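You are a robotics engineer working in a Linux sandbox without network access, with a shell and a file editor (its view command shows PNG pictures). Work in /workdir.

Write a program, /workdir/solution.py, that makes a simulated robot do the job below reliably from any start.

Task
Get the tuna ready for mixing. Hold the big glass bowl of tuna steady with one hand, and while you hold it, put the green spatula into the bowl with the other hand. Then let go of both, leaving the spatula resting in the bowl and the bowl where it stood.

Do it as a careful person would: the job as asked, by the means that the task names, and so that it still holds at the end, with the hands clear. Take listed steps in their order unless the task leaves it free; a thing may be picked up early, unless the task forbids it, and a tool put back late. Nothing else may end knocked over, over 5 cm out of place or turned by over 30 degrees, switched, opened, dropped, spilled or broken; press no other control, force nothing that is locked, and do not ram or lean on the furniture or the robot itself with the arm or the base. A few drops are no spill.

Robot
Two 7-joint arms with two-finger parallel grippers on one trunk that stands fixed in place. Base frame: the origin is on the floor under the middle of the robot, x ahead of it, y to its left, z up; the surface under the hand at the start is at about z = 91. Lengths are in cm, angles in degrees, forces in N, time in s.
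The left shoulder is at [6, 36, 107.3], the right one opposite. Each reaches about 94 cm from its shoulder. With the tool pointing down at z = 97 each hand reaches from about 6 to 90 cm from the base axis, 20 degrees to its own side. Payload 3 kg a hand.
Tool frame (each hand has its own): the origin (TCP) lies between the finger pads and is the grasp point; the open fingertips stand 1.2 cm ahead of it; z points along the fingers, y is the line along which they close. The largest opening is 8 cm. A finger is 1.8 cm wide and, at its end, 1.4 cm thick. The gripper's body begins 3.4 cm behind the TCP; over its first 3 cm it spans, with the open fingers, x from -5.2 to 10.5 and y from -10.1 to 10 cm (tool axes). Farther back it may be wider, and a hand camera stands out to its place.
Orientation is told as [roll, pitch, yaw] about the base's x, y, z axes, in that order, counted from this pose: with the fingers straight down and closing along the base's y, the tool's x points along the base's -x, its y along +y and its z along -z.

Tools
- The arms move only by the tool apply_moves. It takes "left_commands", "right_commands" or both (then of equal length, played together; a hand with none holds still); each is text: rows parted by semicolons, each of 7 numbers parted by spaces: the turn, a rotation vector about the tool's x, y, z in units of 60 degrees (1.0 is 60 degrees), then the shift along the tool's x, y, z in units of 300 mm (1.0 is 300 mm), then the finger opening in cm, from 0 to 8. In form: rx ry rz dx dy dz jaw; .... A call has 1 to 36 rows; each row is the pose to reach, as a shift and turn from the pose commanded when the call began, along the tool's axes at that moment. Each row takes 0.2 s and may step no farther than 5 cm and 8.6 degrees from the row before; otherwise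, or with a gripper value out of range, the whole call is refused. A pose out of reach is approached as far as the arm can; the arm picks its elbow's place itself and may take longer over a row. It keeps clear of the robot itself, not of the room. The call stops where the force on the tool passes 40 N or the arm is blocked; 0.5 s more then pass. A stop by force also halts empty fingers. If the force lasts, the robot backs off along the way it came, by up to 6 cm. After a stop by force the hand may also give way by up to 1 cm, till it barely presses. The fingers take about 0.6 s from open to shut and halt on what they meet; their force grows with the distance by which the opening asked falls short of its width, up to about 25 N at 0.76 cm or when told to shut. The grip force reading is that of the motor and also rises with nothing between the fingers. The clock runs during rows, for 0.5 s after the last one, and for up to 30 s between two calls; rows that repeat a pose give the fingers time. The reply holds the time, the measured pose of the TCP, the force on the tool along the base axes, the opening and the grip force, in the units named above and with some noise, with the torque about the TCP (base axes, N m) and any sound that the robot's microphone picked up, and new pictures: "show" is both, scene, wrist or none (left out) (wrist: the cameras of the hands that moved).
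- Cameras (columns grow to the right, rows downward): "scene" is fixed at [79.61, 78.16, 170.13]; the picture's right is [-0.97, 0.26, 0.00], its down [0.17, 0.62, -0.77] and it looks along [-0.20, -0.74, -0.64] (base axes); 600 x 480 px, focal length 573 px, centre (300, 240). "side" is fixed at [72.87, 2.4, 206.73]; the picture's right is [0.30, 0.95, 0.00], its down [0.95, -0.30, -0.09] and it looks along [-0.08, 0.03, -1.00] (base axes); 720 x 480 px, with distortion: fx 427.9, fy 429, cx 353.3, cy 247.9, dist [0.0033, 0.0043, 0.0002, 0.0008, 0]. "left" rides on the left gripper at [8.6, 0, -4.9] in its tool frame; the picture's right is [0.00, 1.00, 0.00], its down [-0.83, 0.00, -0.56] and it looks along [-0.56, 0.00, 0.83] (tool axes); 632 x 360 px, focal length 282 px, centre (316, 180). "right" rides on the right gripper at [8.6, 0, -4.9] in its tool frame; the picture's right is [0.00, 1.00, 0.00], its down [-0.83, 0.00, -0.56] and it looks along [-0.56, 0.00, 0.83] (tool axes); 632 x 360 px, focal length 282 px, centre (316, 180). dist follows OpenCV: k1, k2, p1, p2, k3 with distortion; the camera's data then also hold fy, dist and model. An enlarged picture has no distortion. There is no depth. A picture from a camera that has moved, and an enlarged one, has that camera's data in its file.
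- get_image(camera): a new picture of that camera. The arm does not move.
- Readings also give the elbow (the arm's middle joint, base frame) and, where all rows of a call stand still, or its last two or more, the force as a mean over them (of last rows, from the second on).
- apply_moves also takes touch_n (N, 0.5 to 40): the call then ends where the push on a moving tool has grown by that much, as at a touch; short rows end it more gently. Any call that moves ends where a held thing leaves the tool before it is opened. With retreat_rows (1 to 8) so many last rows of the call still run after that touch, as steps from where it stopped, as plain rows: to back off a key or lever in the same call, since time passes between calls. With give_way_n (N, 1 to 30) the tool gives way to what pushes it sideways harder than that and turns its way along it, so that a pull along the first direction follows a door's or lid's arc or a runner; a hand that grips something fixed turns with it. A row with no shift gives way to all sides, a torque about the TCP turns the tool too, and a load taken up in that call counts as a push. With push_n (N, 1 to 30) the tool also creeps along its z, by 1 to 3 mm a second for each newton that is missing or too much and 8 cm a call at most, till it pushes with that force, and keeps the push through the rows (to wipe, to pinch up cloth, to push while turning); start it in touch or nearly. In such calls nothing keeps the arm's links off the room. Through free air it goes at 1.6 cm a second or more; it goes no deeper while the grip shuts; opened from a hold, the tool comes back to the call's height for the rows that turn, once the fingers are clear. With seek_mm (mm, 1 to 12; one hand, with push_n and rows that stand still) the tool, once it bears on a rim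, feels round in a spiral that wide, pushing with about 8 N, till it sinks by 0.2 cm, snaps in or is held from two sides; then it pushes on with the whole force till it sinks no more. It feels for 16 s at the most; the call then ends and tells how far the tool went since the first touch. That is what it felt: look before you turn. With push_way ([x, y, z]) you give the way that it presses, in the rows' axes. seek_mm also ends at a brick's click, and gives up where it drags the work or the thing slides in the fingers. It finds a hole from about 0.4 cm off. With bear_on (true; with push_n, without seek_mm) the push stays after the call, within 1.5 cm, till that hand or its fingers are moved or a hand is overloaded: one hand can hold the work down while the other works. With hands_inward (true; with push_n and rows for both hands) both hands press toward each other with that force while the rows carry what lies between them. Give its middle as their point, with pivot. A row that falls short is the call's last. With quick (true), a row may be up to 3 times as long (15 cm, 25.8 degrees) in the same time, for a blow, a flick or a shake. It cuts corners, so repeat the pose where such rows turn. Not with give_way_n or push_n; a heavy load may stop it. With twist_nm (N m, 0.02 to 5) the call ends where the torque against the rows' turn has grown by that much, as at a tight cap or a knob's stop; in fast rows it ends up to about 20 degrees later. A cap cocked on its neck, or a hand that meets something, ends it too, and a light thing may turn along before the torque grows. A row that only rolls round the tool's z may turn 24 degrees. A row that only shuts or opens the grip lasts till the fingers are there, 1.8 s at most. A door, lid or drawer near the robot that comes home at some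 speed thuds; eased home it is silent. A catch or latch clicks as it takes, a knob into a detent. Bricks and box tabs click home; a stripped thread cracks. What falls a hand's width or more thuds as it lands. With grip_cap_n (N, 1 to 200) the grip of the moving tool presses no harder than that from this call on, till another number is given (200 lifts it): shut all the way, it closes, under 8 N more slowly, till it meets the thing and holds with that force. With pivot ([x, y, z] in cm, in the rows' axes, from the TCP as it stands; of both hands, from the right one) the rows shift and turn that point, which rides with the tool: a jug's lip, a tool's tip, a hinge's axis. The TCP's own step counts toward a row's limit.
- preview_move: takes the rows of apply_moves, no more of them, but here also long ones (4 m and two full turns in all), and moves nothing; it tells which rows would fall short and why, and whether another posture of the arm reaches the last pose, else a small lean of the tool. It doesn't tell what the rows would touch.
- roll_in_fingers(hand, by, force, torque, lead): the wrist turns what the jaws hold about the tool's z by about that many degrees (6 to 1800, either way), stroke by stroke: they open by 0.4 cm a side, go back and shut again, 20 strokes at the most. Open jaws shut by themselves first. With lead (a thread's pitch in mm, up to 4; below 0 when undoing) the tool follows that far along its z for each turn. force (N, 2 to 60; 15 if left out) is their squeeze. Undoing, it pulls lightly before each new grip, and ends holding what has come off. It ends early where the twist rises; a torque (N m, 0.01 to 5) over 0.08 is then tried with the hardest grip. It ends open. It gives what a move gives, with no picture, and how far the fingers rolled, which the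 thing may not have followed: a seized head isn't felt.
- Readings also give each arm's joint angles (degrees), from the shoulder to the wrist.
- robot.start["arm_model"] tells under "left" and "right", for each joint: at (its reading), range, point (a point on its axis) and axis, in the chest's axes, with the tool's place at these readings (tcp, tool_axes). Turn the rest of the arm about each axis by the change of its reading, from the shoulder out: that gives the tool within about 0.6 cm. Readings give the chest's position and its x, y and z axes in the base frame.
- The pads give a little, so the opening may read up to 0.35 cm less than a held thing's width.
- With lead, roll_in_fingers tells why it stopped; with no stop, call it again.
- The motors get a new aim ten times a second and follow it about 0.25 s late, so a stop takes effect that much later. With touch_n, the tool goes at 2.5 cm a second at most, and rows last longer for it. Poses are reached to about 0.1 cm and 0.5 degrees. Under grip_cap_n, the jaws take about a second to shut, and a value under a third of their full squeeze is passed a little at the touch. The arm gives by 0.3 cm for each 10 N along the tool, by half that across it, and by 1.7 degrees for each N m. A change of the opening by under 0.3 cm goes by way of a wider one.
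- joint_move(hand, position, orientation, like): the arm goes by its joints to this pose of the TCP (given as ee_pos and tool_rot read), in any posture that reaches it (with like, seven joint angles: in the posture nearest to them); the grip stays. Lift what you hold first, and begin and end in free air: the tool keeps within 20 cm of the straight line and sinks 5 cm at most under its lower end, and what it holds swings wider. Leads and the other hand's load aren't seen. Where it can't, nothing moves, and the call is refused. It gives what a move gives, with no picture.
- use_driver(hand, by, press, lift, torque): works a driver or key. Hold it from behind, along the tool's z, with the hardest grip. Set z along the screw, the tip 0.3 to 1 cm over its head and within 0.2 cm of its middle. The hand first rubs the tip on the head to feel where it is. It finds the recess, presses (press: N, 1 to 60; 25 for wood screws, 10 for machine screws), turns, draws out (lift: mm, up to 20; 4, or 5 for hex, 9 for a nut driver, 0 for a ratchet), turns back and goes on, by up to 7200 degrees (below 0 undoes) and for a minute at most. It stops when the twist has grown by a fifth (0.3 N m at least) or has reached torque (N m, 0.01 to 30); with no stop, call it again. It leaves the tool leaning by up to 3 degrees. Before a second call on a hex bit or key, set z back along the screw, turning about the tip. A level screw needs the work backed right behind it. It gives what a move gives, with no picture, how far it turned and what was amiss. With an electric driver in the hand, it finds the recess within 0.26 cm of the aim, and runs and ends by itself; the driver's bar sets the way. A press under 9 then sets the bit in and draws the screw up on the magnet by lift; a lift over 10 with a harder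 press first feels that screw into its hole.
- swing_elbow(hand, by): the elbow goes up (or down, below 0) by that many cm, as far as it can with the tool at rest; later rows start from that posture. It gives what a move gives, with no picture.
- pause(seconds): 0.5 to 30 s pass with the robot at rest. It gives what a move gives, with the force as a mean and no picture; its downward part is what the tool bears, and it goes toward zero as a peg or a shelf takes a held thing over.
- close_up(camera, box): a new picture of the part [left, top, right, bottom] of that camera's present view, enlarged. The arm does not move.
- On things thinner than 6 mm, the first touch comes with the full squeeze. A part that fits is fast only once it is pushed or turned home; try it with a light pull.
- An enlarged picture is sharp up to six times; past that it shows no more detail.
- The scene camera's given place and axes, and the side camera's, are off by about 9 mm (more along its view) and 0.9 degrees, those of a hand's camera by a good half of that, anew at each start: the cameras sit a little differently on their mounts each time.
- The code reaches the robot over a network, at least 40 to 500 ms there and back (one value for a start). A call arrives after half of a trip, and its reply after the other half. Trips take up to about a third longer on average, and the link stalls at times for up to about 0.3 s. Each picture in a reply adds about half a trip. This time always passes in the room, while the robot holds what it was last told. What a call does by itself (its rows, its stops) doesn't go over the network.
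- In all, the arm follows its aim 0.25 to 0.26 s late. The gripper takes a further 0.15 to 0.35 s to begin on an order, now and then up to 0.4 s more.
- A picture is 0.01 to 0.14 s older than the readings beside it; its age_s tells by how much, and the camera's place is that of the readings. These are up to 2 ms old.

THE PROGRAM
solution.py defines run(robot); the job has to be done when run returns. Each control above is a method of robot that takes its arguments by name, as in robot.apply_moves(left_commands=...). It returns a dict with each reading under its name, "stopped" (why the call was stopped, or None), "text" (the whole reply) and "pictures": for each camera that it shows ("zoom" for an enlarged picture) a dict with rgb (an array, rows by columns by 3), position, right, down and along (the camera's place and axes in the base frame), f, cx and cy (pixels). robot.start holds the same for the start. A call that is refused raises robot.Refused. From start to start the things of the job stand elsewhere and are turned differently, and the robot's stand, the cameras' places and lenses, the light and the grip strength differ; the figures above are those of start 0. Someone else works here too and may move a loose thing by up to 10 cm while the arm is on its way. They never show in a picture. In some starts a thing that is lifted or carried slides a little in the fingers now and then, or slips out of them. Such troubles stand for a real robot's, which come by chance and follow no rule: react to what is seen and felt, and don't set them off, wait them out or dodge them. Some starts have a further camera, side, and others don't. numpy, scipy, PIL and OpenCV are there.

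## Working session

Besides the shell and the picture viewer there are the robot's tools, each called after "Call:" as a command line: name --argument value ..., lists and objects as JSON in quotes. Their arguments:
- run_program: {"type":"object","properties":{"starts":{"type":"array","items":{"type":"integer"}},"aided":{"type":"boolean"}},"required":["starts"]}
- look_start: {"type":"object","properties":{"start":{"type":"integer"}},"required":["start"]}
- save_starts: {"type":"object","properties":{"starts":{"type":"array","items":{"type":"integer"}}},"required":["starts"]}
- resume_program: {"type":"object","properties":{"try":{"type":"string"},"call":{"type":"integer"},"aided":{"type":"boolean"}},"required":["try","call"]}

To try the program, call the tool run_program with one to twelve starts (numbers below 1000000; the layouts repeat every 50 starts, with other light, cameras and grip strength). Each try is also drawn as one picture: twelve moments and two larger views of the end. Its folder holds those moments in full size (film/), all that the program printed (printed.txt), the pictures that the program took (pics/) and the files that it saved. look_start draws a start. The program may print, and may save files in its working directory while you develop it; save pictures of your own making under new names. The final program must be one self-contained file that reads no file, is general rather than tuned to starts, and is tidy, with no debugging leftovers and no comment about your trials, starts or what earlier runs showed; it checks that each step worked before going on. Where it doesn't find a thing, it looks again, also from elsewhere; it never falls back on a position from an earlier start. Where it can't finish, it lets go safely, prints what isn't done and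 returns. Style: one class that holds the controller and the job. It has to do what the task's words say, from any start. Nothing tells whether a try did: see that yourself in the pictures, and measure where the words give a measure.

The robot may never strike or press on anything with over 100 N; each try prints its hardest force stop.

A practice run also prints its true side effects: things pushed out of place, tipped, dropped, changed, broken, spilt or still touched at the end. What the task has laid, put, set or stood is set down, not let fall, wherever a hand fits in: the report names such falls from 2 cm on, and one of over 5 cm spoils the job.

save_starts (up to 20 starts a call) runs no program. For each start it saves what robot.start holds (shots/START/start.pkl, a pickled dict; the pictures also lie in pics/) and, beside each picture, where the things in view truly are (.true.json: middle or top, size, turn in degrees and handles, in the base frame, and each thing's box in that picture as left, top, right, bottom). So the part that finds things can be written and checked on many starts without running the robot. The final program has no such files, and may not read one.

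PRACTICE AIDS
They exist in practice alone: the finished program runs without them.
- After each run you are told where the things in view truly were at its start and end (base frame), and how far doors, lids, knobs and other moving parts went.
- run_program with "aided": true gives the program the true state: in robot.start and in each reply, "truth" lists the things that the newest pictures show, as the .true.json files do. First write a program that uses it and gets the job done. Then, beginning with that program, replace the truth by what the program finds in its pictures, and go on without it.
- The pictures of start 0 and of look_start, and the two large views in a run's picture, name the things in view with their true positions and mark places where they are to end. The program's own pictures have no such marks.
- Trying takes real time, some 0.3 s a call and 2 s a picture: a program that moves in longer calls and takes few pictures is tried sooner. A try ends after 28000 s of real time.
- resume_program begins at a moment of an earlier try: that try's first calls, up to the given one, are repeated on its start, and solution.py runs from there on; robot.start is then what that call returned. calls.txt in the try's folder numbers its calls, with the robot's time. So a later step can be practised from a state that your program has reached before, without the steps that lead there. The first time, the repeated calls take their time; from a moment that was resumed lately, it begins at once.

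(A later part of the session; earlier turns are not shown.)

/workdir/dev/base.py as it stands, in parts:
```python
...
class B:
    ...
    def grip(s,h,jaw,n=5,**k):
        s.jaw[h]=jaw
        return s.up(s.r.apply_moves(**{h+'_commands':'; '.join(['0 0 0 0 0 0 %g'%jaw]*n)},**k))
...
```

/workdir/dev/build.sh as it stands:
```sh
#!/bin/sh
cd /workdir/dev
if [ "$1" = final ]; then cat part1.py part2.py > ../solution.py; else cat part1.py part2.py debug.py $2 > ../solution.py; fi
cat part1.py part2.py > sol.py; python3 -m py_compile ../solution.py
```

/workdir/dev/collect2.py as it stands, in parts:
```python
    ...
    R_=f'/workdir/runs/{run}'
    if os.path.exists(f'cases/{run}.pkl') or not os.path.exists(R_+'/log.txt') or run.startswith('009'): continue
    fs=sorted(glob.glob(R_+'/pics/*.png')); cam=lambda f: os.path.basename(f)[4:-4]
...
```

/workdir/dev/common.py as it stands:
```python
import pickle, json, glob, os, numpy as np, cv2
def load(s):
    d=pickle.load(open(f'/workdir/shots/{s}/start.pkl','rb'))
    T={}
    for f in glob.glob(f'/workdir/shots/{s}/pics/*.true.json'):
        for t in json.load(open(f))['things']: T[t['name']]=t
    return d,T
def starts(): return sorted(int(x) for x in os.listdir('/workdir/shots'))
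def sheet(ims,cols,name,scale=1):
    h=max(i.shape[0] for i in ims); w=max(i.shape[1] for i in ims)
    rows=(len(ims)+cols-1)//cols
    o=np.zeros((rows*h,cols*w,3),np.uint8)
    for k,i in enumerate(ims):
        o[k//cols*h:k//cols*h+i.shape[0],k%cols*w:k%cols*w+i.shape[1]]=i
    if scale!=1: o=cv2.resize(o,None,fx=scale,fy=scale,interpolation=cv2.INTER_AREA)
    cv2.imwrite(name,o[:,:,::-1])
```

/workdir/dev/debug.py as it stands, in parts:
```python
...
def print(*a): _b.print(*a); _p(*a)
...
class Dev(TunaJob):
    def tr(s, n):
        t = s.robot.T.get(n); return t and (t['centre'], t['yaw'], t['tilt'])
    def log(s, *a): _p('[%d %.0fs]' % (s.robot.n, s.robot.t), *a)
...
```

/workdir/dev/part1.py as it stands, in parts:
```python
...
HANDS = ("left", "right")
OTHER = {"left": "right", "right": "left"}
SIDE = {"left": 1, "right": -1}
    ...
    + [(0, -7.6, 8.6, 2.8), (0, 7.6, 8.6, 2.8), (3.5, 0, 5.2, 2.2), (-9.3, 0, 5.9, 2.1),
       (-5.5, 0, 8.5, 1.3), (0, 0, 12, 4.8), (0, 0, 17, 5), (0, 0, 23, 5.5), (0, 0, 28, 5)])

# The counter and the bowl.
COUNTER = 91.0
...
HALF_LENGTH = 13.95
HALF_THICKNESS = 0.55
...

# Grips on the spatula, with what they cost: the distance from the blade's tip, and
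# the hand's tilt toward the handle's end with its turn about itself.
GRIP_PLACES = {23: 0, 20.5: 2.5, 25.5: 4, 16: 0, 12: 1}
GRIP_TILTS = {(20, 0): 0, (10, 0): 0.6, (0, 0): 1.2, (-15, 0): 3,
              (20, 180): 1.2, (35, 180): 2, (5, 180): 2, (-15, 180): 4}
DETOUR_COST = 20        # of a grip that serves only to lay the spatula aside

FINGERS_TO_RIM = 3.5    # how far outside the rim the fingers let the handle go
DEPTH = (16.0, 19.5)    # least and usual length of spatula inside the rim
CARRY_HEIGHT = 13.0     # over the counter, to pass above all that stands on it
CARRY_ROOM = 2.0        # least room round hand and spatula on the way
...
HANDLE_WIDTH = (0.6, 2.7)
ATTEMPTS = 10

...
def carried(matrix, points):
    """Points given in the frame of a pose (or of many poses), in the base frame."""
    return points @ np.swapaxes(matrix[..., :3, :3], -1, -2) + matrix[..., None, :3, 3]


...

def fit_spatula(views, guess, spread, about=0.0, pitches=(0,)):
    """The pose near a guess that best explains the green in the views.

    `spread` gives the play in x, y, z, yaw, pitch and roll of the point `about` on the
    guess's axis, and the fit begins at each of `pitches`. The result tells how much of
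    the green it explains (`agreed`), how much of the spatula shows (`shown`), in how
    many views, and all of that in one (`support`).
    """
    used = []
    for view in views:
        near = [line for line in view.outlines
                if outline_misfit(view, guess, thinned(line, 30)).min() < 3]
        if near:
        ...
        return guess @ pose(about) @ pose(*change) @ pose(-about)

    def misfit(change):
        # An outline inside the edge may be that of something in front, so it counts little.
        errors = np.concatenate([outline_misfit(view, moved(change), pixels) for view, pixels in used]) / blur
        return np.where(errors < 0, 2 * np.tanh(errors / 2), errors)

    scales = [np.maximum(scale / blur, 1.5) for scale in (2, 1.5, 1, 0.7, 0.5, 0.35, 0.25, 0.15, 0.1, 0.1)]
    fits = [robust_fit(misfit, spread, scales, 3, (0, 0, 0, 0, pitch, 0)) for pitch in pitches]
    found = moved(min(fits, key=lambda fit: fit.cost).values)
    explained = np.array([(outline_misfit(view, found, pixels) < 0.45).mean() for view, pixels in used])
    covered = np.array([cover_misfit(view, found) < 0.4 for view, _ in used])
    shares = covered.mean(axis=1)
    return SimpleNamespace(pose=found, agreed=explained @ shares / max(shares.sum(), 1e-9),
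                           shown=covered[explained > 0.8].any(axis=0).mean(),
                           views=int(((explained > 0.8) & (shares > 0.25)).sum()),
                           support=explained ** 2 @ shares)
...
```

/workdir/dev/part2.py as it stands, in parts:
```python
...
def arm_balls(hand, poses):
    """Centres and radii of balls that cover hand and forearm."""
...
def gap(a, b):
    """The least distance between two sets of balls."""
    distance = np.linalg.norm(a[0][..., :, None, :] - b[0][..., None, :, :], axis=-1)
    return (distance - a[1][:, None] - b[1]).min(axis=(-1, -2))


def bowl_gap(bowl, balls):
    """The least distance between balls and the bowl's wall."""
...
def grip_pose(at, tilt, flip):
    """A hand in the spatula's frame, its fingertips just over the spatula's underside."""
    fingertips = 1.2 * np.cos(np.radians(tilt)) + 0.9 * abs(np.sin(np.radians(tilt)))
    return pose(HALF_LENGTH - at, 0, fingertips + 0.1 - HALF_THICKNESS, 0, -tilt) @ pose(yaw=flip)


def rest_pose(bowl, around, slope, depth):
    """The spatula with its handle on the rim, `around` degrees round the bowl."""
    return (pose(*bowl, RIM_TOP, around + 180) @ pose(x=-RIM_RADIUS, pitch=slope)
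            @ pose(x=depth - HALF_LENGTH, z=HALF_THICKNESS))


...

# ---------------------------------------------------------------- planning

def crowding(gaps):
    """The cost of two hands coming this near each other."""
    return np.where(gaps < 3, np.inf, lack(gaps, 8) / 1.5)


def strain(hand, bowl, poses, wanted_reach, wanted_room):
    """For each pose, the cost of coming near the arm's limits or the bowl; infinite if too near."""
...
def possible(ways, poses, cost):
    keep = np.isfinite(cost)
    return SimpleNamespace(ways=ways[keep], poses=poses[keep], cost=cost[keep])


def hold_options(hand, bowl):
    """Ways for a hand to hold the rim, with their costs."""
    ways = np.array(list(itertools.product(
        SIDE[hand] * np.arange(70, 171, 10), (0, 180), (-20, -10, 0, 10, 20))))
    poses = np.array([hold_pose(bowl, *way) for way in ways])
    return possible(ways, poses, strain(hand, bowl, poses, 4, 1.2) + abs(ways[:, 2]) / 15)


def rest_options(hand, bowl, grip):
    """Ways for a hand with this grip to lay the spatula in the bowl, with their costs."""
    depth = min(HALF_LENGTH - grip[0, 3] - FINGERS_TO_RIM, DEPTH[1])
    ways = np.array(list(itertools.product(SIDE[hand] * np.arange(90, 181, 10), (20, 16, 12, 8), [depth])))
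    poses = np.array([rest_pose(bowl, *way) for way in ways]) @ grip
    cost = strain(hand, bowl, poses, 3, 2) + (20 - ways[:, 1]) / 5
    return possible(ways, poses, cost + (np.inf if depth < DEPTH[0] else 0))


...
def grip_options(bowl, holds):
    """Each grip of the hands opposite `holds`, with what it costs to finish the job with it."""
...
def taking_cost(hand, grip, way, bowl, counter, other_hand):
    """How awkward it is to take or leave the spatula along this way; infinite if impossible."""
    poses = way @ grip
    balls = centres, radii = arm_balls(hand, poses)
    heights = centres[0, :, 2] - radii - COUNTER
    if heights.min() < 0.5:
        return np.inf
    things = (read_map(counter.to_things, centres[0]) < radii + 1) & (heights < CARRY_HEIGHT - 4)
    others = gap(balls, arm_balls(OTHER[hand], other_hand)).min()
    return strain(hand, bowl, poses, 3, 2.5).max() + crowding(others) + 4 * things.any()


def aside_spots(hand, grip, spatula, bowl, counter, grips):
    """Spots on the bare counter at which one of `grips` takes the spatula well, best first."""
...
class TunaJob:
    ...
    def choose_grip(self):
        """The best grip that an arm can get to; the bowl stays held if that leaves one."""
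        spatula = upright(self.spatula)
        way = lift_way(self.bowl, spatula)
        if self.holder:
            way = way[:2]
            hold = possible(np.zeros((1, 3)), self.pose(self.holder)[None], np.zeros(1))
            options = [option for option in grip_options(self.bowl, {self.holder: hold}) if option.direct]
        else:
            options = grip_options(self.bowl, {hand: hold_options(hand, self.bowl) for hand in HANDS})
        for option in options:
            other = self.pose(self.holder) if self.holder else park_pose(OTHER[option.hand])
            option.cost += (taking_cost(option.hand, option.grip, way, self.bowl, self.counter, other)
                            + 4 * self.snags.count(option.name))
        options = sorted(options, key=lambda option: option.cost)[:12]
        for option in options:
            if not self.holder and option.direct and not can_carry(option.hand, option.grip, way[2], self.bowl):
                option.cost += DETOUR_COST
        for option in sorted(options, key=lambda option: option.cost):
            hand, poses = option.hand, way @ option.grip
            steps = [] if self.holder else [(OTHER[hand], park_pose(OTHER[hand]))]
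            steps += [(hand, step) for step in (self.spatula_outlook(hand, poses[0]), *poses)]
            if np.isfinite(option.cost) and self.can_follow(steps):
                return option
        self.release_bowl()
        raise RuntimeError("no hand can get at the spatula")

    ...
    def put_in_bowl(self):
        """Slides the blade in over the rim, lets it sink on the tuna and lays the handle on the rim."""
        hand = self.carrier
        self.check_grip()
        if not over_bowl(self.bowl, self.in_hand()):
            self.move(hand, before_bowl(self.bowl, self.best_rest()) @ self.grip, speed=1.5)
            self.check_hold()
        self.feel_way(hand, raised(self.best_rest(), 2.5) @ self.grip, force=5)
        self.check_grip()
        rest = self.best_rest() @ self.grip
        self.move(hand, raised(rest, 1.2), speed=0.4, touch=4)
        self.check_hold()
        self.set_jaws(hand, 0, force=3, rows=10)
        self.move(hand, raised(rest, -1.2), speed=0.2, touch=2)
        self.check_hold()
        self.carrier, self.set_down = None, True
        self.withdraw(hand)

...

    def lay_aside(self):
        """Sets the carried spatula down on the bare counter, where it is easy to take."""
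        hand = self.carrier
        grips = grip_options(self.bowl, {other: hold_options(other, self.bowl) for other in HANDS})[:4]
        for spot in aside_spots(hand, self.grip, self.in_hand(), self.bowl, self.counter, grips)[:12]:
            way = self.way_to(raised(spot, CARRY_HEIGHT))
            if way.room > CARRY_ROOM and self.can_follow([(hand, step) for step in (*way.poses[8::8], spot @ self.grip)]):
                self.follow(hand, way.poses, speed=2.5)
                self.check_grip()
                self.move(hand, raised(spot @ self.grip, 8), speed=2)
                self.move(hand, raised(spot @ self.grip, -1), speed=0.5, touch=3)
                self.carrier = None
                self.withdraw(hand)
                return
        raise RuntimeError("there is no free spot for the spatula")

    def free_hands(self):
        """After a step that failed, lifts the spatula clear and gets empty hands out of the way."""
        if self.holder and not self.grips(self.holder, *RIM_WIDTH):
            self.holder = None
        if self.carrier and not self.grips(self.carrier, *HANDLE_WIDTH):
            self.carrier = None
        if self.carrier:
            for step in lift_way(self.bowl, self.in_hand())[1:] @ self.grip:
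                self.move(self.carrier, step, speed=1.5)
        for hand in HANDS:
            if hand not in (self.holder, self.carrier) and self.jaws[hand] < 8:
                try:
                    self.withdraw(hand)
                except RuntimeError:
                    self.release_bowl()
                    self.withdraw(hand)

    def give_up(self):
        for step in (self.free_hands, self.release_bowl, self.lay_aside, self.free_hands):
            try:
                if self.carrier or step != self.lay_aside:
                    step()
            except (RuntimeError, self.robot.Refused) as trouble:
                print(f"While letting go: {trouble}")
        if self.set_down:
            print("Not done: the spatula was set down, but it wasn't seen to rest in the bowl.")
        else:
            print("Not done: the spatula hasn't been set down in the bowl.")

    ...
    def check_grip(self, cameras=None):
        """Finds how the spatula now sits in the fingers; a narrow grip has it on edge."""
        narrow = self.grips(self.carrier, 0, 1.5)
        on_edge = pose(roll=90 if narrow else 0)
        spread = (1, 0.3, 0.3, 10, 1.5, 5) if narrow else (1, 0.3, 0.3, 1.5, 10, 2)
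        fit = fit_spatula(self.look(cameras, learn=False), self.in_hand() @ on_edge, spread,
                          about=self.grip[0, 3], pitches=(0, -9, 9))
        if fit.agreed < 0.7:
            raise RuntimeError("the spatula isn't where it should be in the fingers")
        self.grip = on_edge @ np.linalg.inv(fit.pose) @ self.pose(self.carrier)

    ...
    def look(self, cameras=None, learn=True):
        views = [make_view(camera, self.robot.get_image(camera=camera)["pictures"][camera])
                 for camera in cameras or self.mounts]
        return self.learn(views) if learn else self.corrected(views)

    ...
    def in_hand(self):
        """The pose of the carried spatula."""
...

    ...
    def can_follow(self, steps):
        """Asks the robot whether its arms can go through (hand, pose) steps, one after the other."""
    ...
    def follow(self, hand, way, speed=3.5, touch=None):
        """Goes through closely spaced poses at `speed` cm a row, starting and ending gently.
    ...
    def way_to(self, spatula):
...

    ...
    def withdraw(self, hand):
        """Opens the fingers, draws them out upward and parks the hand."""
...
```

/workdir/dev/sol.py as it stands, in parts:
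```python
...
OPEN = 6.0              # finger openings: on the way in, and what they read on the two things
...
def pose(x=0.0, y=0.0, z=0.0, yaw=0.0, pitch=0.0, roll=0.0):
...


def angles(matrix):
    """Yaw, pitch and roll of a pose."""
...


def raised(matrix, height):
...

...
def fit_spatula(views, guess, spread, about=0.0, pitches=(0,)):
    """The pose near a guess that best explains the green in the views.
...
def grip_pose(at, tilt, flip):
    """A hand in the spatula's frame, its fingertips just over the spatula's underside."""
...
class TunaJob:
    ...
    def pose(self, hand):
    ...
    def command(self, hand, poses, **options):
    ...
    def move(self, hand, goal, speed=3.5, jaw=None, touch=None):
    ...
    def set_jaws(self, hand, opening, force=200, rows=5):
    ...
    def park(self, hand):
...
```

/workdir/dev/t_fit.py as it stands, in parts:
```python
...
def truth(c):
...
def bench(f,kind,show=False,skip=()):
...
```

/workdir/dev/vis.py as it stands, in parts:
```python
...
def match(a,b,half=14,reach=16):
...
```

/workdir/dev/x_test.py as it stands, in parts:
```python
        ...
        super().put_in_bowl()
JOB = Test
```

```bash
cd /workdir/runs && cat > ../dev/t_picks.py <<'EOF'
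import re,glob,numpy as np,sys
rows=[]
for f in sorted(glob.glob('/workdir/runs/*/log.txt')):
    run=f.split('/')[-2]
    if run<(sys.argv[1] if sys.argv[1:] else '0'): continue
    L=open(f).read().split('\n'); name=None
    for i,l in enumerate(L):
        if ' option ' in l: name=l.split('option ')[1].rsplit(' ',1)[0]
        m=re.match(r'\[\d+ \d+s\] jaws 0 (\w+) \[([^\]]*)\] w ([\d.]+) ([\d.]+) F \[([^\]]*)\]',l)
        if m and float(m[3])>1.5:
            p=[float(x) for x in m[2].split()]
            if p[2]>93.5: continue
            t=np.radians(abs(p[4])); tip=p[2]-91-1.2*np.cos(t)-.9*np.sin(t)
            n=0; out='held'
            for k in L[i+1:]:
                if 'INJECT d' in k or 'before jaws' in k or 'lay aside' in k: break
                if '] grip' in k and not (run.startswith('011') and 0): n+=1
                if 'slipped' in k:
                    # a grip line is also logged when the check itself raises
                    out='SLIP after %d checks'%n; break
            rows.append((tip,run,name,float(m[3]),float(m[4]),out))
for r in sorted(rows):
    if r[5]!='held' or len(sys.argv)>2: print('%.2f'%r[0],*r[1:])
tips=np.array([r[0] for r in rows]); sl=np.array([r[5]!='held' for r in rows]); F=np.array([r[4] for r in rows])
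for lo,hi in((-1,.03),(.03,.08),(.08,.13),(.13,.18),(.18,1)):
    k=(tips>=lo)&(tips<hi); print('tip',lo,hi,k.sum(),sl[k].sum())
for lo,hi in((0,24),(24,30),(30,38),(38,60)):
    k=(F>=lo)&(F<hi); print('force',lo,hi,k.sum(),sl[k].sum())
EOF
python3 ../dev/t_picks.py
```

```text
0.03 015_start53 ('left', 23, (20, 0)) 2.18 26.8 SLIP after 2 checks
0.04 013_start5 ('right', 23, (20, 0)) 2.17 20.5 SLIP after 1 checks
0.07 017_start56 ('left', 23, (10, 0)) 2.19 23.4 SLIP after 1 checks
0.08 015_start53 ('left', 23, (0, 0)) 2.13 27.3 SLIP after 1 checks
0.12 008_start7 ('right', 23, (5, 180)) 2.16 35.7 SLIP after 0 checks
0.12 008_start7 ('right', 23, (5, 180)) 2.17 35.9 SLIP after 1 checks
0.13 017_start56 ('left', 23, (10, 0)) 2.16 23.3 SLIP after 0 checks
0.13 017_start56 ('left', 23, (10, 0)) 2.17 22.8 SLIP after 0 checks
0.13 013_start5 ('right', 23, (20, 0)) 2.2 21.0 SLIP after 1 checks
0.16 017_start56 ('left', 23, (10, 0)) 2.18 23.7 SLIP after 0 checks
0.23 017_start56 ('left', 23, (20, 0)) 2.17 22.8 SLIP after 0 checks
tip -1 0.03 8 0
tip 0.03 0.08 21 3
tip 0.08 0.13 10 3
tip 0.13 0.18 23 4
tip 0.18 1 3 1
force 0 24 13 7
force 24 30 15 2
force 30 38 17 2
force 38 60 20 0
```

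```bash
cd /workdir/dev && cat > x_grip.py <<'EOF'

class Test(Dev):
    def true(s, h):
        s.robot.get_image(camera=h); c, y, t = s.tr('green spatula'); return pose(*c[:2], 91.55, y), c[2], t
    def run(s):
        h = 'left'; s.park('right')
        T = s.true('scene')[0]
        s.move(h, raised(T @ grip_pose(23, 10, 0), 12), jaw=OPEN)
        for at, dz in [(23, -.08), (23, .05), (23, .15), (23, .3), (20.5, -.08), (20.5, .05), (20.5, .15), (20.5, .3), (22, -.08), (22, .15), (23, -.08), (23, .05), (23, .15)]:
            T = s.true(h)[0]; g = T @ grip_pose(at, 10, 0)
            s.move(h, raised(g, 2), speed=1.5, jaw=4.5); s.move(h, raised(g, dz), speed=.4)
            s.set_jaws(h, 0, rows=6); z0 = s.pose(h)[2, 3] - g[2, 3]; out = []
            w = s.readings[h + '_gripper_width'], s.readings[h + '_grip_force']
            for up, sp in ((2, 1), (4, 1), (4, 1)):
                s.move(h, raised(g, up), speed=sp, touch=None) if not out or up != out[-1][0] else s.command(h, [s.pose(h)] * 20)
                out.append((up, *s.true(h)[1:]))
                if s.readings[h + '_gripper_width'] < 1: break
            print('at', at, 'tips %.2f' % (z0 + .1), w, out)
            if s.readings[h + '_gripper_width'] > 1: s.move(h, raised(g, dz + .1), speed=.6)
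            s.set_jaws(h, 4.5); s.move(h, raised(g, 4), speed=1.5)
JOB = Test
EOF
sed -i 's/^JOB = Test/JOB = Test; TRUTH_LOOK = False/' x_grip.py; ./build.sh dev x_grip.py
```

```text
(no output)
```

Call:
run_program --starts '[6]' --aided true

```text
start 6: the program ran to its end; ended at 266 s after 172 calls; force stops 0; side effects: none; picture: runs/018_start6/film.png
truly, at the start (base frame, cm): glass mixing bowl middle [80.3, -4.8, 96.3], turned -76.0 degrees; green spatula middle [37.1, 2.1, 91.5], turned -78.0 degrees; pepper mill middle [67.8, -33.8, 94.1], turned -17.0 degrees; head of the pepper mill middle [63.6, -47.4, 94.1], turned to 0.0 degrees (shut 0.0, open 360.0); grind nut of the pepper mill middle [62.6, -50.6, 94.1], turned to 135.0 degrees (shut 0.0, open 270.0)
truly, at the end (base frame, cm): glass mixing bowl middle [80.3, -4.8, 96.3], turned -76.0 degrees; green spatula middle [37.2, 2.6, 91.5], turned -74.0 degrees; base unit drawer middle [53.7, -10.0, 78.0], slid to 0.0 (shut 0.0, open 47.5); grind nut of the pepper mill middle [62.6, -50.6, 94.1], turned to 135.0 degrees (shut 0.0, open 270.0); head of the pepper mill middle [63.6, -47.4, 94.1], turned to 0.0 degrees (shut 0.0, open 360.0)
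truly, parts that move: head of the pepper mill turns from 0 (shut) to 360 (open) degrees: 0 at the start, 0 to 0 on the way, 0 at the end; grind nut of the pepper mill turns from 0 (shut) to 270 (open) degrees: 135 at the start, 135 to 135 on the way, 135 at the end; base unit drawer slides from 0 (shut) to 475 (open) mm: 0 at the start, 0 to 0 on the way, 0 at the end
at 23 tips 0.03 (2.15, 21.3) [(2, 93.5, 1), (4, 95.5, 1), (4, 95.4, 1)]
at 23 tips 0.16 (2.18, 20.9) [(2, 92.6, 6), (4, 93.7, 11), (4, 93.7, 11)]
at 23 tips 0.39 (2.21, 21.3) [(2, 92.4, 6), (4, 93.4, 10), (4, 93.4, 10)]
at 23 tips 0.41 (2.17, 20.7) [(2, 92.3, 5), (4, 93.5, 10), (4, 93.5, 10)]
at 20.5 tips 0.14 (1.99, 20.8) [(2, 93.4, 1), (4, 95.4, 1), (4, 95.4, 1)]
at 20.5 tips 0.04 (2.05, 20.7) [(2, 93.6, 1), (4, 95.7, 0), (4, 95.7, 1)]
at 20.5 tips 0.07 (2.04, 20.9) [(2, 93.5, 1), (4, 95.6, 1), (4, 95.6, 1)]
at 20.5 tips 0.36 (2.01, 21.2) [(2, 93.3, 1), (4, 95.1, 1), (4, 95.1, 1)]
at 22 tips 0.03 (2.14, 21.6) [(2, 93.5, 1), (4, 95.4, 1), (4, 95.3, 1)]
at 22 tips 0.40 (2.11, 21.1) [(2, 93.2, 0), (4, 95.2, 0), (4, 95.2, 1)]
at 23 tips 0.07 (2.19, 20.8) [(2, 93.4, 1), (4, 95.4, 1), (4, 95.1, 2)]
at 23 tips 0.09 (2.17, 20.7) [(2, 93.7, 0), (4, 95.5, 0), (4, 95.4, 1)]
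at 23 tips 0.32 (2.18, 21.2) [(2, 92.4, 6), (4, 93.5, 10), (4, 93.5, 10)]
```

```bash
cd /workdir/dev && cat > x_grip.py <<'EOF'

class Test(Dev):
    def true(s, h):
        s.robot.get_image(camera=h); c, y, t = s.tr('green spatula'); return pose(*c[:2], 91.55, y), c[2], t
    def run(s):
        h = 'right'; s.park('left')
        T = s.true('scene')[0]
        s.move(h, raised(T @ grip_pose(23, 10, 0), 12), jaw=OPEN)
        for tilt, dz in ((20, 0), (5, .15)):
          for at in (19.5, 20.5, 21, 21.5, 22, 22.5, 23, 24):
            T = s.true(h)[0]; g = T @ grip_pose(at, tilt, 0)
            s.move(h, raised(g, 2), speed=1.5, jaw=4.5); s.move(h, raised(g, dz), speed=.4)
            s.set_jaws(h, 0, rows=6); z0 = s.pose(h)[2, 3] - g[2, 3]
            w = s.readings[h + '_gripper_width']; s.move(h, raised(g, 4), speed=1); out = []
            for f in (200, 18, 14, 11, 9, 7, 5):
                s.set_jaws(h, 0, force=f, rows=8); t = s.true(h)[2]; out.append('%.0f:%d' % (s.readings[h + '_grip_force'], t))
                if t > 5 or s.readings[h + '_gripper_width'] < 1: break
            print('tilt', tilt, 'at', at, 'tips %.2f' % (z0 + .1), w, *out)
            if s.readings[h + '_gripper_width'] > 1: s.move(h, raised(g, dz + .1), speed=.6)
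            s.set_jaws(h, 4.5); s.move(h, raised(g, 4), speed=1.5)
JOB = Test; TRUTH_LOOK = False
EOF
./build.sh dev x_grip.py
```

```text
(no output)
```

Call:
run_program --starts '[9]' --aided true

```text
start 9: the program ran to its end; ended at 368 s after 259 calls; force stops 0; side effects: none; picture: runs/019_start9/film.png
truly, at the start (base frame, cm): glass mixing bowl middle [86.3, -7.6, 96.3], turned 124.0 degrees; green spatula middle [45.0, 0.0, 91.5], turned 80.0 degrees; pepper mill middle [72.8, -38.8, 94.1], turned -17.0 degrees; mayonnaise spoon middle [75.0, 37.0, 91.9], turned -82.0 degrees; head of the pepper mill middle [68.6, -52.4, 94.1], turned to 0.0 degrees (shut 0.0, open 360.0)
truly, at the end (base frame, cm): glass mixing bowl middle [86.3, -7.6, 96.3], turned 124.0 degrees; green spatula middle [45.1, 1.1, 91.5], turned 81.0 degrees; pepper mill middle [72.8, -38.8, 94.1], turned -17.0 degrees
truly, parts that move: head of the pepper mill turns from 0 (shut) to 360 (open) degrees: 0 at the start, 0 to 0 on the way, 0 at the end
tilt 20 at 19.5 tips 0.12 1.92 36:1 19:1 14:1 11:3 11:4 8:13
tilt 20 at 20.5 tips 0.05 2.0 36:1 19:1 15:1 11:12
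tilt 20 at 21 tips 0.13 2.03 36:1 19:1 14:3 11:12
tilt 20 at 21.5 tips 0.07 2.07 36:1 20:1 15:1 11:12
tilt 20 at 22 tips 0.12 2.09 36:0 19:1 15:12
tilt 20 at 22.5 tips 0.06 2.17 36:0 19:1 16:11
tilt 20 at 23 tips 0.13 2.13 36:1 19:6
tilt 20 at 24 tips 0.14 2.12 35:0 19:0 15:0 11:0 11:0 8:11
tilt 5 at 19.5 tips 0.34 1.92 36:1 19:1 15:1 11:1 12:1 8:12
tilt 5 at 20.5 tips 0.30 2.0 36:1 19:0 15:1 12:8
tilt 5 at 21 tips 0.26 2.04 36:1 19:6
tilt 5 at 21.5 tips 0.12 2.08 36:1 18:1 15:12
tilt 5 at 22 tips 0.16 2.08 36:1 19:1 15:11
tilt 5 at 22.5 tips 0.26 2.13 36:0 19:0 15:0 11:11
tilt 5 at 23 tips 0.30 2.15 36:1 19:1 14:5 11:11
tilt 5 at 24 tips 0.46 2.13 36:1 19:1 15:1 11:1 11:1 8:10
```

```bash
cd /workdir/dev && sed -i 's/for tilt, dz in ((20, 0), (5, .15)):/for tilt, dz in ((20, 0), (5, .1), (35, 0)):/; s/for at in (19.5, 20.5, 21, 21.5, 22, 22.5, 23, 24):/for at in (20, 23.4, 23.8, 24.2, 24.6, 25, 25.5):/; s/for f in (200, 18, 14, 11, 9, 7, 5):/for f in (18, 14, 11, 8, 6):/; s/grip_pose(at, tilt, 0)/grip_pose(at, tilt, 0) if tilt < 30 else T @ grip_pose(at, -tilt, 0)/' x_grip.py && ./build.sh dev x_grip.py
```

```text
(no output)
```

Call:
run_program --starts '[9]' --aided true

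```text
start 9: the program ran to its end; ended at 422 s after 287 calls; force stops 0; side effects: none; picture: runs/020_start9/film.png
truly, at the start (base frame, cm): glass mixing bowl middle [86.3, -7.6, 96.3], turned 124.0 degrees; green spatula middle [45.0, 0.0, 91.5], turned 80.0 degrees; pepper mill middle [72.8, -38.8, 94.1], turned -17.0 degrees; mayonnaise spoon middle [75.0, 37.0, 91.9], turned -82.0 degrees; head of the pepper mill middle [68.6, -52.4, 94.1], turned to 0.0 degrees (shut 0.0, open 360.0)
truly, at the end (base frame, cm): glass mixing bowl middle [86.3, -7.6, 96.3], turned 124.0 degrees; green spatula middle [45.7, -0.1, 91.5], turned 81.0 degrees; pepper mill middle [72.8, -38.8, 94.1], turned -17.0 degrees
truly, parts that move: head of the pepper mill turns from 0 (shut) to 360 (open) degrees: 0 at the start, 0 to 0 on the way, 0 at the end
tilt 20 at 20 tips 0.11 1.97 19:1 15:1 11:1 8:13
tilt 20 at 23.4 tips 0.06 2.16 19:0 15:1 12:4 8:11
tilt 20 at 23.8 tips 0.07 2.15 20:1 15:1 11:1 8:11
tilt 20 at 24.2 tips 0.03 2.16 19:1 15:1 11:1 8:11
tilt 20 at 24.6 tips 0.09 2.18 18:1 15:4 11:11
tilt 20 at 25 tips 0.29 2.12 19:10
tilt 20 at 25.5 tips 0.10 2.09 18:11
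tilt 5 at 20 tips 0.10 1.97 19:0 14:1 11:1 8:13
tilt 5 at 23.4 tips 0.23 2.13 19:1 15:1 11:3 8:10
tilt 5 at 23.8 tips 0.17 2.14 20:0 14:0 11:0 8:11
tilt 5 at 24.2 tips 0.23 2.16 20:9
tilt 5 at 24.6 tips 0.13 2.15 19:4 15:6
tilt 5 at 25 tips 0.31 2.14 19:10
tilt 5 at 25.5 tips 0.27 2.1 20:10
tilt 35 at 20 tips 0.10 1.94 19:1 15:1 11:1 8:13
tilt 35 at 23.4 tips 0.04 2.16 19:0 15:0 11:0 7:11
tilt 35 at 23.8 tips 0.14 2.17 19:0 15:1 11:11
tilt 35 at 24.2 tips 0.02 2.2 20:11
tilt 35 at 24.6 tips 0.15 2.1 20:3 15:10
tilt 35 at 25 tips 0.12 2.14 19:10
tilt 35 at 25.5 tips 0.11 2.09 19:0 15:1 11:1 7:2 8:2
```

```bash
cd /workdir/runs && sed -n '/INJECT/,$p' 017_start55/log.txt | grep "\] grip\|Looking\|call" | cut -c1-190 | head -9; echo == 54;  sed -n '/INJECT/,$p' 017_start54/log.txt | grep "\] grip\|Looking\|call\|survey\|option\|\] spat" | sed 's/bowl \[[^)]*) //' | cut -c1-170 | head -10; echo == 58; grep -B3 -A2 "didn't get" 017_start58/log.txt | cut -c1-260
```

```text
[43 52s] grip [ -8.51  -0.08   0.58   1.03 -19.03   0.09] spat [ 73.89 -28.59 114.97  79.92  17.74   0.31] ([73.4, -32.0, 108.9], 80.0, 57) agreed 0.74
Looking again: the right hand met something on its way
[75 87s] grip [ -7.75  -0.04   0.11   1.74 -22.1   -0.15] spat [ 74.12 -29.19 114.63  79.62  23.01   0.08] ([73.7, -31.5, 108.8], 80.0, 56) agreed 0.84
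Looking again: the right hand met something on its way
[108 131s] grip [ -4.55  -0.06   1.16   1.7  -38.35  -0.61] spat [ 73.45 -32.72 113.72  80.53  36.27   0.26] ([73.8, -30.8, 108.5], 81.0, 54) agreed 0.84
Looking again: the spatula has slid too far in the fingers
Looking again: there is no free spot for the spatula
Looking again: there is no free spot for the spatula
Looking again: there is no free spot for the spatula
== 54
[0 0s] survey spat [  42.94   25.49   91.55 -166.56    0.      0.  ] ([43.0, 25.4, 91.5], -166.0, 0)
[1 0s] option ('left', 23, (10, 0)) 0.6
[6 14s] spat [  43.03   25.44   91.55 -166.57    0.      0.  ] ([43.0, 25.4, 91.5], -166.0, 0) agreed 1.00
[10 19s] spat [  43.09   25.45   91.55 -166.58    0.      0.  ] ([43.0, 25.4, 91.5], -166.0, 0) agreed 1.00
[13 23s] spat [  43.12   25.42   91.55 -166.42    0.      0.  ] ([43.0, 25.4, 91.5], -166.0, 0) agreed 1.00
[16 27s] grip [ -9.06   0.05   0.8    0.12 -10.56  -0.18] spat [  43.26   25.4    93.51 -166.63    0.46   -0.02] ([43.1, 25.4, 93.5], -167.0, 1) agreed 1.00
[18 29s] grip [ -9.11   0.08   0.85   0.14 -11.04  -0.11] spat [  43.03   25.5   104.03 -166.65    1.04   -0.09] ([42.9, 25.5, 104.1], -167.0, 1) agreed 1.00
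[20 34s] hold right [-70   0   0] spat [ 63.42  18.09 114.07 -90.06  20.04  -0.14]
   call 32 t 51.4 ['stopped in row 7 (left hand): the held thing left the tool; the commanded pose is now the measured one']
Looking again: the spatula has slipped out of the fingers
== 58
[49 69s] option ('left', 25.5, (20, 0)) 4.0
[52 75s] spat [ 74.34   5.59 100.1  -20.76  28.52  -3.54] ([74.7, 5.7, 99.6], -20.0, 29) agreed 1.00
   call 53 t 76.9 ['left hand out of reach, approached as far as the arm can: row 5 (row 5: the arm would meet the other arm; short by 2.2 cm and 2.0 degrees)']
Looking again: the left arm didn't get where it was sent (None)
[57 81s] survey bowl [81.81  3.62] ([81.6, 3.6, 96.3], -103.0, 0) spat [ 73.54   6.   100.43 -21.98  27.    -2.87] ([74.6, 5.7, 99.6], -20.0, 29)
   preview left hand would fall short: row 2, 3 (row 2: the arm would meet the other arm; short by 14.0 cm and 5.0 degrees; no clear posture reaches the last pose from here; it does with the tool turned by [-14.0, 6.0, 2.0] degrees about the base axes)
```

```bash
cd /workdir/dev && python3 - <<'EOF'
s=open('collect2.py').read()
s=s.replace("or run.startswith('009')","or run[:3] in ('009','015','016','018','019','020') or (run[:3]=='017' and run!='017_start55')")
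open('collect2.py','w').write(s)
EOF
python3 collect2.py | tr '\n' ' '; cat > t_fit4.py <<'EOF'
from t_fit import *
import time
for sp,P in ((10,(0,-9,9)),(10,(0,-9,9,20,35,50)),(15,(0,-9,9,20,35,50)))[int(sys.argv[1])::2]:
    print(sp,P,bench(lambda V,g: fit_spatula(V,g,(1,.3,.3,1.5,sp,2),-9,P).pose,'grip'))
    for c in C:
        if c['run']=='017_start55' and c['truth'][2]>45:
          for skip in ((),('side',),('side','scene')):
            T=truth(c); g=T@pose(-9)@pose(pitch=-38)@pose(9); t=time.time(); f=fit_spatula([v for v in c['views'] if v.camera not in skip],g,(1,.3,.3,1.5,sp,2),-9,P)
            print('  ',c['n'],skip,c['truth'],f.pose[:3,3],angles(f.pose),round(f.agreed,2),round(f.shown,2),'%.1fs'%(time.time()-t))
          if c['n']>60: break
EOF
(python3 t_fit4.py 1 > /tmp/b.txt &); sed -i 's/^for sp,P in .*/for sp,P in ((10,(0,-9,9)),(10,(0,-9,9,20,35,50)),(15,(0,-9,9,20,35,50)))[int(sys.argv[1]):][:1]:/' t_fit4.py; timeout 500 python3 t_fit4.py 2; sleep 20; cat /tmp/b.txt
```

```text
012_start6 8 013_start0 8 013_start10 8 013_start11 8 013_start2 8 013_start4 8 013_start5 14 013_start7 14 013_start9 8 014_start12 8 014_start13 8 014_start14 8 014_start15 8 014_start16 8 014_start17 8 014_start18 8 014_start7 8 017_start55 14 15 (0, -9, 9, 20, 35, 50) [[0.29, 0.68, 2.38], [0.06, 0.2, 0.32], [0.08, 0.2, 0.36], [0.22, 0.54, 1.16], [0.52, 2.13, 7.25], [0.1, 0.49, 3.8]]
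   43 () ([73.4, -32.0, 108.9], 80.0, 57) [ 73.4 -32.2 109.1] [79.4 57.3 -0.4] 1.0 1.0 0.5s
   43 ('side',) ([73.4, -32.0, 108.9], 80.0, 57) [ 73.3 -32.2 109.2] [79.6 57.3 -0.4] 1.0 1.0 0.3s
   43 ('side', 'scene') ([73.4, -32.0, 108.9], 80.0, 57) [ 73.3 -32.3 109.2] [79.7 57.2 -0.1] 1.0 1.0 0.2s
   51 () ([73.8, -32.4, 108.9], 80.0, 55) [ 73.6 -32.7 109.3] [79.6 54.7 -0.6] 0.99 1.0 0.4s
   51 ('side',) ([73.8, -32.4, 108.9], 80.0, 55) [ 73.6 -32.7 109.3] [79.8 54.7 -0.7] 0.99 1.0 0.2s
   51 ('side', 'scene') ([73.8, -32.4, 108.9], 80.0, 55) [ 73.6 -32.8 109.3] [79.8 54.7 -0.5] 1.0 1.0 0.1s
   75 () ([73.7, -31.5, 108.8], 80.0, 56) [ 73.6 -31.8 109.1] [80.2 55.8 -0.2] 0.99 1.0 0.3s
   75 ('side',) ([73.7, -31.5, 108.8], 80.0, 56) [ 73.5 -31.9 109.1] [80.4 55.8 -0.3] 0.99 1.0 0.3s
   75 ('side', 'scene') ([73.7, -31.5, 108.8], 80.0, 56) [ 73.5 -31.9 109.2] [80.5 55.7 -0.2] 1.0 1.0 0.1s
10 (0, -9, 9, 20, 35, 50) [[0.29, 0.68, 2.39], [0.06, 0.2, 0.32], [0.08, 0.21, 0.36], [0.22, 0.54, 1.16], [0.57, 2.37, 7.07], [0.1, 0.49, 3.75]]
   43 () ([73.4, -32.0, 108.9], 80.0, 57) [ 73.4 -32.2 109.1] [79.4 57.2 -0.3] 1.0 1.0 0.3s
   43 ('side',) ([73.4, -32.0, 108.9], 80.0, 57) [ 73.3 -32.2 109.2] [79.6 57.2 -0.3] 0.99 1.0 0.2s
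   43 ('side', 'scene') ([73.4, -32.0, 108.9], 80.0, 57) [ 73.3 -32.3 109.2] [79.7 57.2 -0.1] 1.0 1.0 0.1s
   51 () ([73.8, -32.4, 108.9], 80.0, 55) [ 73.6 -32.7 109.3] [79.6 54.7 -0.5] 0.99 1.0 0.4s
   51 ('side',) ([73.8, -32.4, 108.9], 80.0, 55) [ 73.6 -32.7 109.3] [79.7 54.7 -0.6] 0.99 1.0 0.2s
   51 ('side', 'scene') ([73.8, -32.4, 108.9], 80.0, 55) [ 74.4 -28.6 113.3] [80.  21.7 -0.1] 0.74 0.0 0.1s
   75 () ([73.7, -31.5, 108.8], 80.0, 56) [ 73.6 -31.8 109.1] [80.2 55.8 -0.2] 0.99 1.0 0.3s
   75 ('side',) ([73.7, -31.5, 108.8], 80.0, 56) [ 73.5 -31.9 109.1] [80.4 55.8 -0.3] 0.99 1.0 0.3s
   75 ('side', 'scene') ([73.7, -31.5, 108.8], 80.0, 56) [ 74.4 -27.6 113.2] [80.  20.8 -0. ] 0.73 0.0 0.1s
```

```bash
cd /workdir/dev && cp part1.py old/part1_d.py && cp part2.py old/part2_d.py && python3 - <<'EOF'
def rep(s,a,b):
    assert s.count(a)==1,(s.count(a),a); return s.replace(a,b)
s=open('part1.py').read()
s=rep(s,'''# Grips on the spatula, with what they cost: the distance from the blade's tip, and
# the hand's tilt toward the handle's end with its turn about itself.
GRIP_PLACES = {23: 0, 20.5: 2.5, 25.5: 4, 16: 0, 12: 1}
GRIP_TILTS = {(20, 0): 0, (10, 0): 0.6, (0, 0): 1.2, (-15, 0): 3,
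              (20, 180): 1.2, (35, 180): 2, (5, 180): 2, (-15, 180): 4}
DETOUR_COST = 20        # of a grip that serves only to lay the spatula aside

FINGERS_TO_RIM = 3.5    # how far outside the rim the fingers let the handle go
DEPTH = (16.0, 19.5)    # least and usual length of spatula inside the rim
''','''# Grips on the spatula, with what they cost: the distance from the blade's tip (farther
# back, the blade's weight turns it more easily in the fingers), and the hand's tilt
# toward the handle's end with its turn about itself.
GRIP_PLACES = {20.3: 0, 23.6: 7, 16: 0, 12: 1}
GRIP_TILTS = {(20, 0): 0, (10, 0): 0.6, (0, 0): 1.2, (-15, 0): 3,
              (20, 180): 1.2, (30, 180): 2, (5, 180): 2, (-15, 180): 4}
DETOUR_COST = 20        # of a grip that serves only to lay the spatula aside
SNAG_COST = 2           # of a grip, for each time it didn't work out
DROOPS = (0, -9, 9, 20, 35, 50)     # turns in the fingers that are looked for

FINGERS_TO_RIM = (1.0, 2.2, 3.4)    # how far outside the rim the fingers may let the handle go
DEPTH = (16.5, 19.5)    # least and best length of spatula inside the rim
''')
s=rep(s,"ATTEMPTS = 10","ATTEMPTS = 16")
s=rep(s,'''(0, 0, 23, 5.5), (0, 0, 28, 5)])
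''','''(0, 0, 23, 5.5), (0, 0, 28, 5)])
OPEN_FINGERTIPS = np.array([(0, -3.7, -0.3), (0, 3.7, -0.3)])
''')
s=rep(s,"about=0.0, pitches=(0,)):","about=0.0, turns=((0, 0, 0),)):")
s=rep(s,'''guess's axis, and the fit begins at each of `pitches`.''','''guess's axis, and the fit begins at each of `turns`.''')
s=rep(s,"(0, 0, 0, 0, pitch, 0)) for pitch in pitches]","(0, 0, 0, *turn)) for turn in turns]")
open('part1.py','w').write(s)

s=open('part2.py').read()
s=rep(s,"fingertips + 0.1 - HALF_THICKNESS","fingertips + 0.06 - HALF_THICKNESS")
s=rep(s,'''    depth = min(HALF_LENGTH - grip[0, 3] - FINGERS_TO_RIM, DEPTH[1])
    ways = np.array(list(itertools.product(SIDE[hand] * np.arange(90, 181, 10), (20, 16, 12, 8), [depth])))
    poses = np.array([rest_pose(bowl, *way) for way in ways]) @ grip
    cost = strain(hand, bowl, poses, 3, 2) + (20 - ways[:, 1]) / 5
    return possible(ways, poses, cost + (np.inf if depth < DEPTH[0] else 0))
''','''    depths = np.unique(np.minimum(HALF_LENGTH - grip[0, 3] - np.array(FINGERS_TO_RIM), DEPTH[1]))
    ways = np.array(list(itertools.product(SIDE[hand] * np.arange(90, 181, 10), (20, 16, 12, 8), depths)))
    poses = np.array([rest_pose(bowl, *way) for way in ways]) @ grip
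    cost = strain(hand, bowl, poses, 3, 2) + (20 - ways[:, 1]) / 5 + 1.2 * (DEPTH[1] - ways[:, 2])
    return possible(ways, poses, np.where(ways[:, 2] < DEPTH[0], np.inf, cost))
''')
s=rep(s,'''    others = gap(balls, arm_balls(OTHER[hand], other_hand)).min()
    return strain(hand, bowl, poses, 3, 2.5).max() + crowding(others) + 4 * things.any()
''','''    on_rim = bowl_gap(bowl, (carried(poses[0], OPEN_FINGERTIPS), 0.9)) < 0.3
    others = gap(balls, arm_balls(OTHER[hand], other_hand)).min()
    return strain(hand, bowl, poses, 3, 2.5).max() + crowding(others) + 4 * things.any() + 10 * on_rim
''')
s=rep(s,"+ 4 * self.snags.count(option.name))","+ SNAG_COST * self.snags.count(option.name))")
s=rep(s,'''        if self.carrier and not self.grips(self.carrier, *HANDLE_WIDTH):
            self.carrier = None
''','''        if self.carrier and not self.grips(self.carrier, *HANDLE_WIDTH):
            self.carrier = None
            self.snags.append(self.grip_name)
''')
s=rep(s,"raised(rest, -1.2), speed=0.2","raised(rest, -0.7), speed=0.2")
s=rep(s,'''        spread = (1, 0.3, 0.3, 10, 1.5, 5) if narrow else (1, 0.3, 0.3, 1.5, 10, 2)
        fit = fit_spatula(self.look(cameras, learn=False), self.in_hand() @ on_edge, spread,
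                          about=self.grip[0, 3], pitches=(0, -9, 9))
''','''        hinge = np.array((-1, 0, 0) if narrow else (0, 1, 0))
        fit = fit_spatula(self.look(cameras, learn=False), self.in_hand() @ on_edge,
                          spread=(1, 0.3, 0.3, *np.where(hinge, 15, 2)),
                          about=self.grip[0, 3], turns=np.outer(DROOPS, hinge))
''')
old=s[s.index("    def lay_aside(self):"):s.index("    def free_hands(self):")]
s=rep(s,old,'''    def lay_aside(self):
        """Sets the carried spatula down on the bare counter, where it is easy to take.

        If it droops in the fingers, its tip goes down first and the hand lowers it round that.
        """
        if not self.carrier:
            return
        hand = self.carrier
        self.check_grip()
        steps = letting_down(self.grip)
        grips = grip_options(self.bowl, {other: hold_options(other, self.bowl) for other in HANDS})[:4]
        for spot in aside_spots(hand, steps[-1], self.in_hand(), self.bowl, self.counter, grips)[:12]:
            down = raised(spot, 0.5) @ steps
            way = self.way_to(raised(down[0], CARRY_HEIGHT) @ np.linalg.inv(self.grip))
            if way.room > CARRY_ROOM and self.can_follow([(hand, step) for step in (*way.poses[8::8], down[-1])]):
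                self.follow(hand, way.poses, speed=2.5)
                self.follow(hand, [self.pose(hand), *down], speed=0.5, touch=3)
                self.put_down()
                return
        raise RuntimeError("there is no free spot for the spatula")

    def put_down(self):
        """Lowers the carried spatula to the counter, or on what is in the way, and lets go."""
        if self.carrier:
            hand, now = self.carrier, self.pose(self.carrier)
            self.move(hand, raised(now, COUNTER + 1.6 - now[2, 3]), speed=0.3, touch=3)
            self.carrier = None
            self.withdraw(hand)

''')
s=rep(s,'''        for step in (self.free_hands, self.release_bowl, self.lay_aside, self.free_hands):
            try:
                if self.carrier or step != self.lay_aside:
                    step()
''','''        for step in (self.free_hands, self.release_bowl, self.lay_aside, self.put_down, self.free_hands):
            try:
                step()
''')
s=rep(s,'''# ---------------------------------------------------------------- planning
''','''def letting_down(grip):
    """Hand poses, in the frame of the spatula lying flat, that let a drooping one down round its tip."""
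    droop = max(0, np.degrees(np.arctan2(-grip[0, 2], grip[2, 2])) - 20)
    tipped = np.array([pose(x=HALF_LENGTH, pitch=angle) for angle in np.linspace(droop, 0, 6)])
    poses = tipped @ pose(x=-HALF_LENGTH) @ grip
    poses[:, :3, :3] = poses[0, :3, :3]
    return poses


# ---------------------------------------------------------------- planning
''')
open('part2.py','w').write(s)
EOF
./build.sh dev; python3 t_plan3.py
```

```text
0 1.9 1.8s ('right', 20.3, (20, 0)) 1.8 gap 6.9 place 1.8 [140   0   0] [-120.    16.    19.3] room 22.7 twist -33..15
1 1.3 0.4s ('left', 20.3, (30, 180)) 9.0 gap 4.4 place 7.0 [-130  180    0] [150.    8.   18.1] room 22.1 twist 18..-133
2 1.7 4.7s ('right', 20.3, (20, 0)) 0.2 gap 9.8 place 0.2 [80  0  0] [-90.   20.   19.3] room 11.2 twist -1..38
3 1.8 2.7s ('left', 20.3, (20, 0)) 1.6 gap 9.0 place 0.2 [-100    0    0] [120.   20.   19.3] room 14.2 twist -3..-3
4 1.6 5.2s ('left', 20.3, (20, 0)) 4.2 gap 9.6 place 0.2 [-70   0   0] [90.  20.  19.3] room 15.8 twist -109..-33
5 1.3 3.9s ('right', 20.3, (20, 0)) 0.2 gap 9.6 place 0.2 [100   0   0] [-100.    20.    19.3] room 14.0 twist -19..33
6 1.5 3.1s ('left', 20.3, (20, 0)) 0.2 gap 9.0 place 0.2 [-100    0    0] [120.   20.   19.3] room 19.4 twist 9..-2
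7 1.5 1.7s ('right', 20.3, (20, 180)) 9.1 gap 5.2 place 7.8 [130   0   0] [-100.     8.    19.3] room 8.3 twist -47..-141
8 1.5 2.2s ('left', 20.3, (30, 180)) 6.2 gap 3.3 place 4.2 [-110  180    0] [160.   16.   19.3] room 28.5 twist -7..-130
9 1.3 1.7s ('right', 20.3, (20, 0)) 1.8 gap 6.9 place 1.8 [140   0   0] [-120.    16.    19.3] room 22.3 twist -4..15
10 1.0 4.3s ('right', 20.3, (20, 0)) 0.2 gap 9.8 place 0.2 [100   0   0] [-90.   20.   19.3] room 7.3 twist 9..47
11 1.6 1.8s ('right', 20.3, (5, 180)) 13.7 gap 3.3 place 7.7 [90  0 10] [-150.    12.    18.1] room 10.5 twist 11..140
12 1.8 2.4s ('right', 20.3, (20, 0)) 0.3 gap 7.9 place 0.3 [110   0   0] [-130.    20.    19.3] room 19.5 twist 39..-7
13 1.2 4.3s ('right', 20.3, (20, 0)) 0.2 gap 9.9 place 0.2 [90  0  0] [-90.   20.   19.3] room 7.5 twist -34..45
14 1.3 1.5s ('left', 20.3, (10, 0)) 5.4 gap 8.0 place 4.8 [-110  180    0] [150.    8.   18.1] room 29.6 twist -120..42
15 1.3 1.5s ('left', 20.3, (20, 0)) 2.2 gap 6.9 place 2.2 [-130  180    0] [130.   16.   19.3] room 28.9 twist -98..4
16 1.3 2.4s ('left', 20.3, (30, 180)) 5.4 gap 3.8 place 3.4 [-100    0    0] [150.   20.   19.3] room 26.4 twist 5..-140
17 1.4 0.4s ('left', 20.3, (30, 180)) 9.1 gap 4.4 place 7.1 [-130  180    0] [150.    8.   18.1] room 26.5 twist -66..-133
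18 1.3 3.7s ('left', 20.3, (20, 0)) 0.2 gap 9.4 place 0.2 [-100    0    0] [110.   20.   19.3] room 20.4 twist -47..-21
19 1.6 1.2s ('right', 20.3, (20, 0)) 6.2 gap 6.1 place 5.1 [130   0  10] [-140.     8.    19.3] room 7.2 twist -2..-18
```

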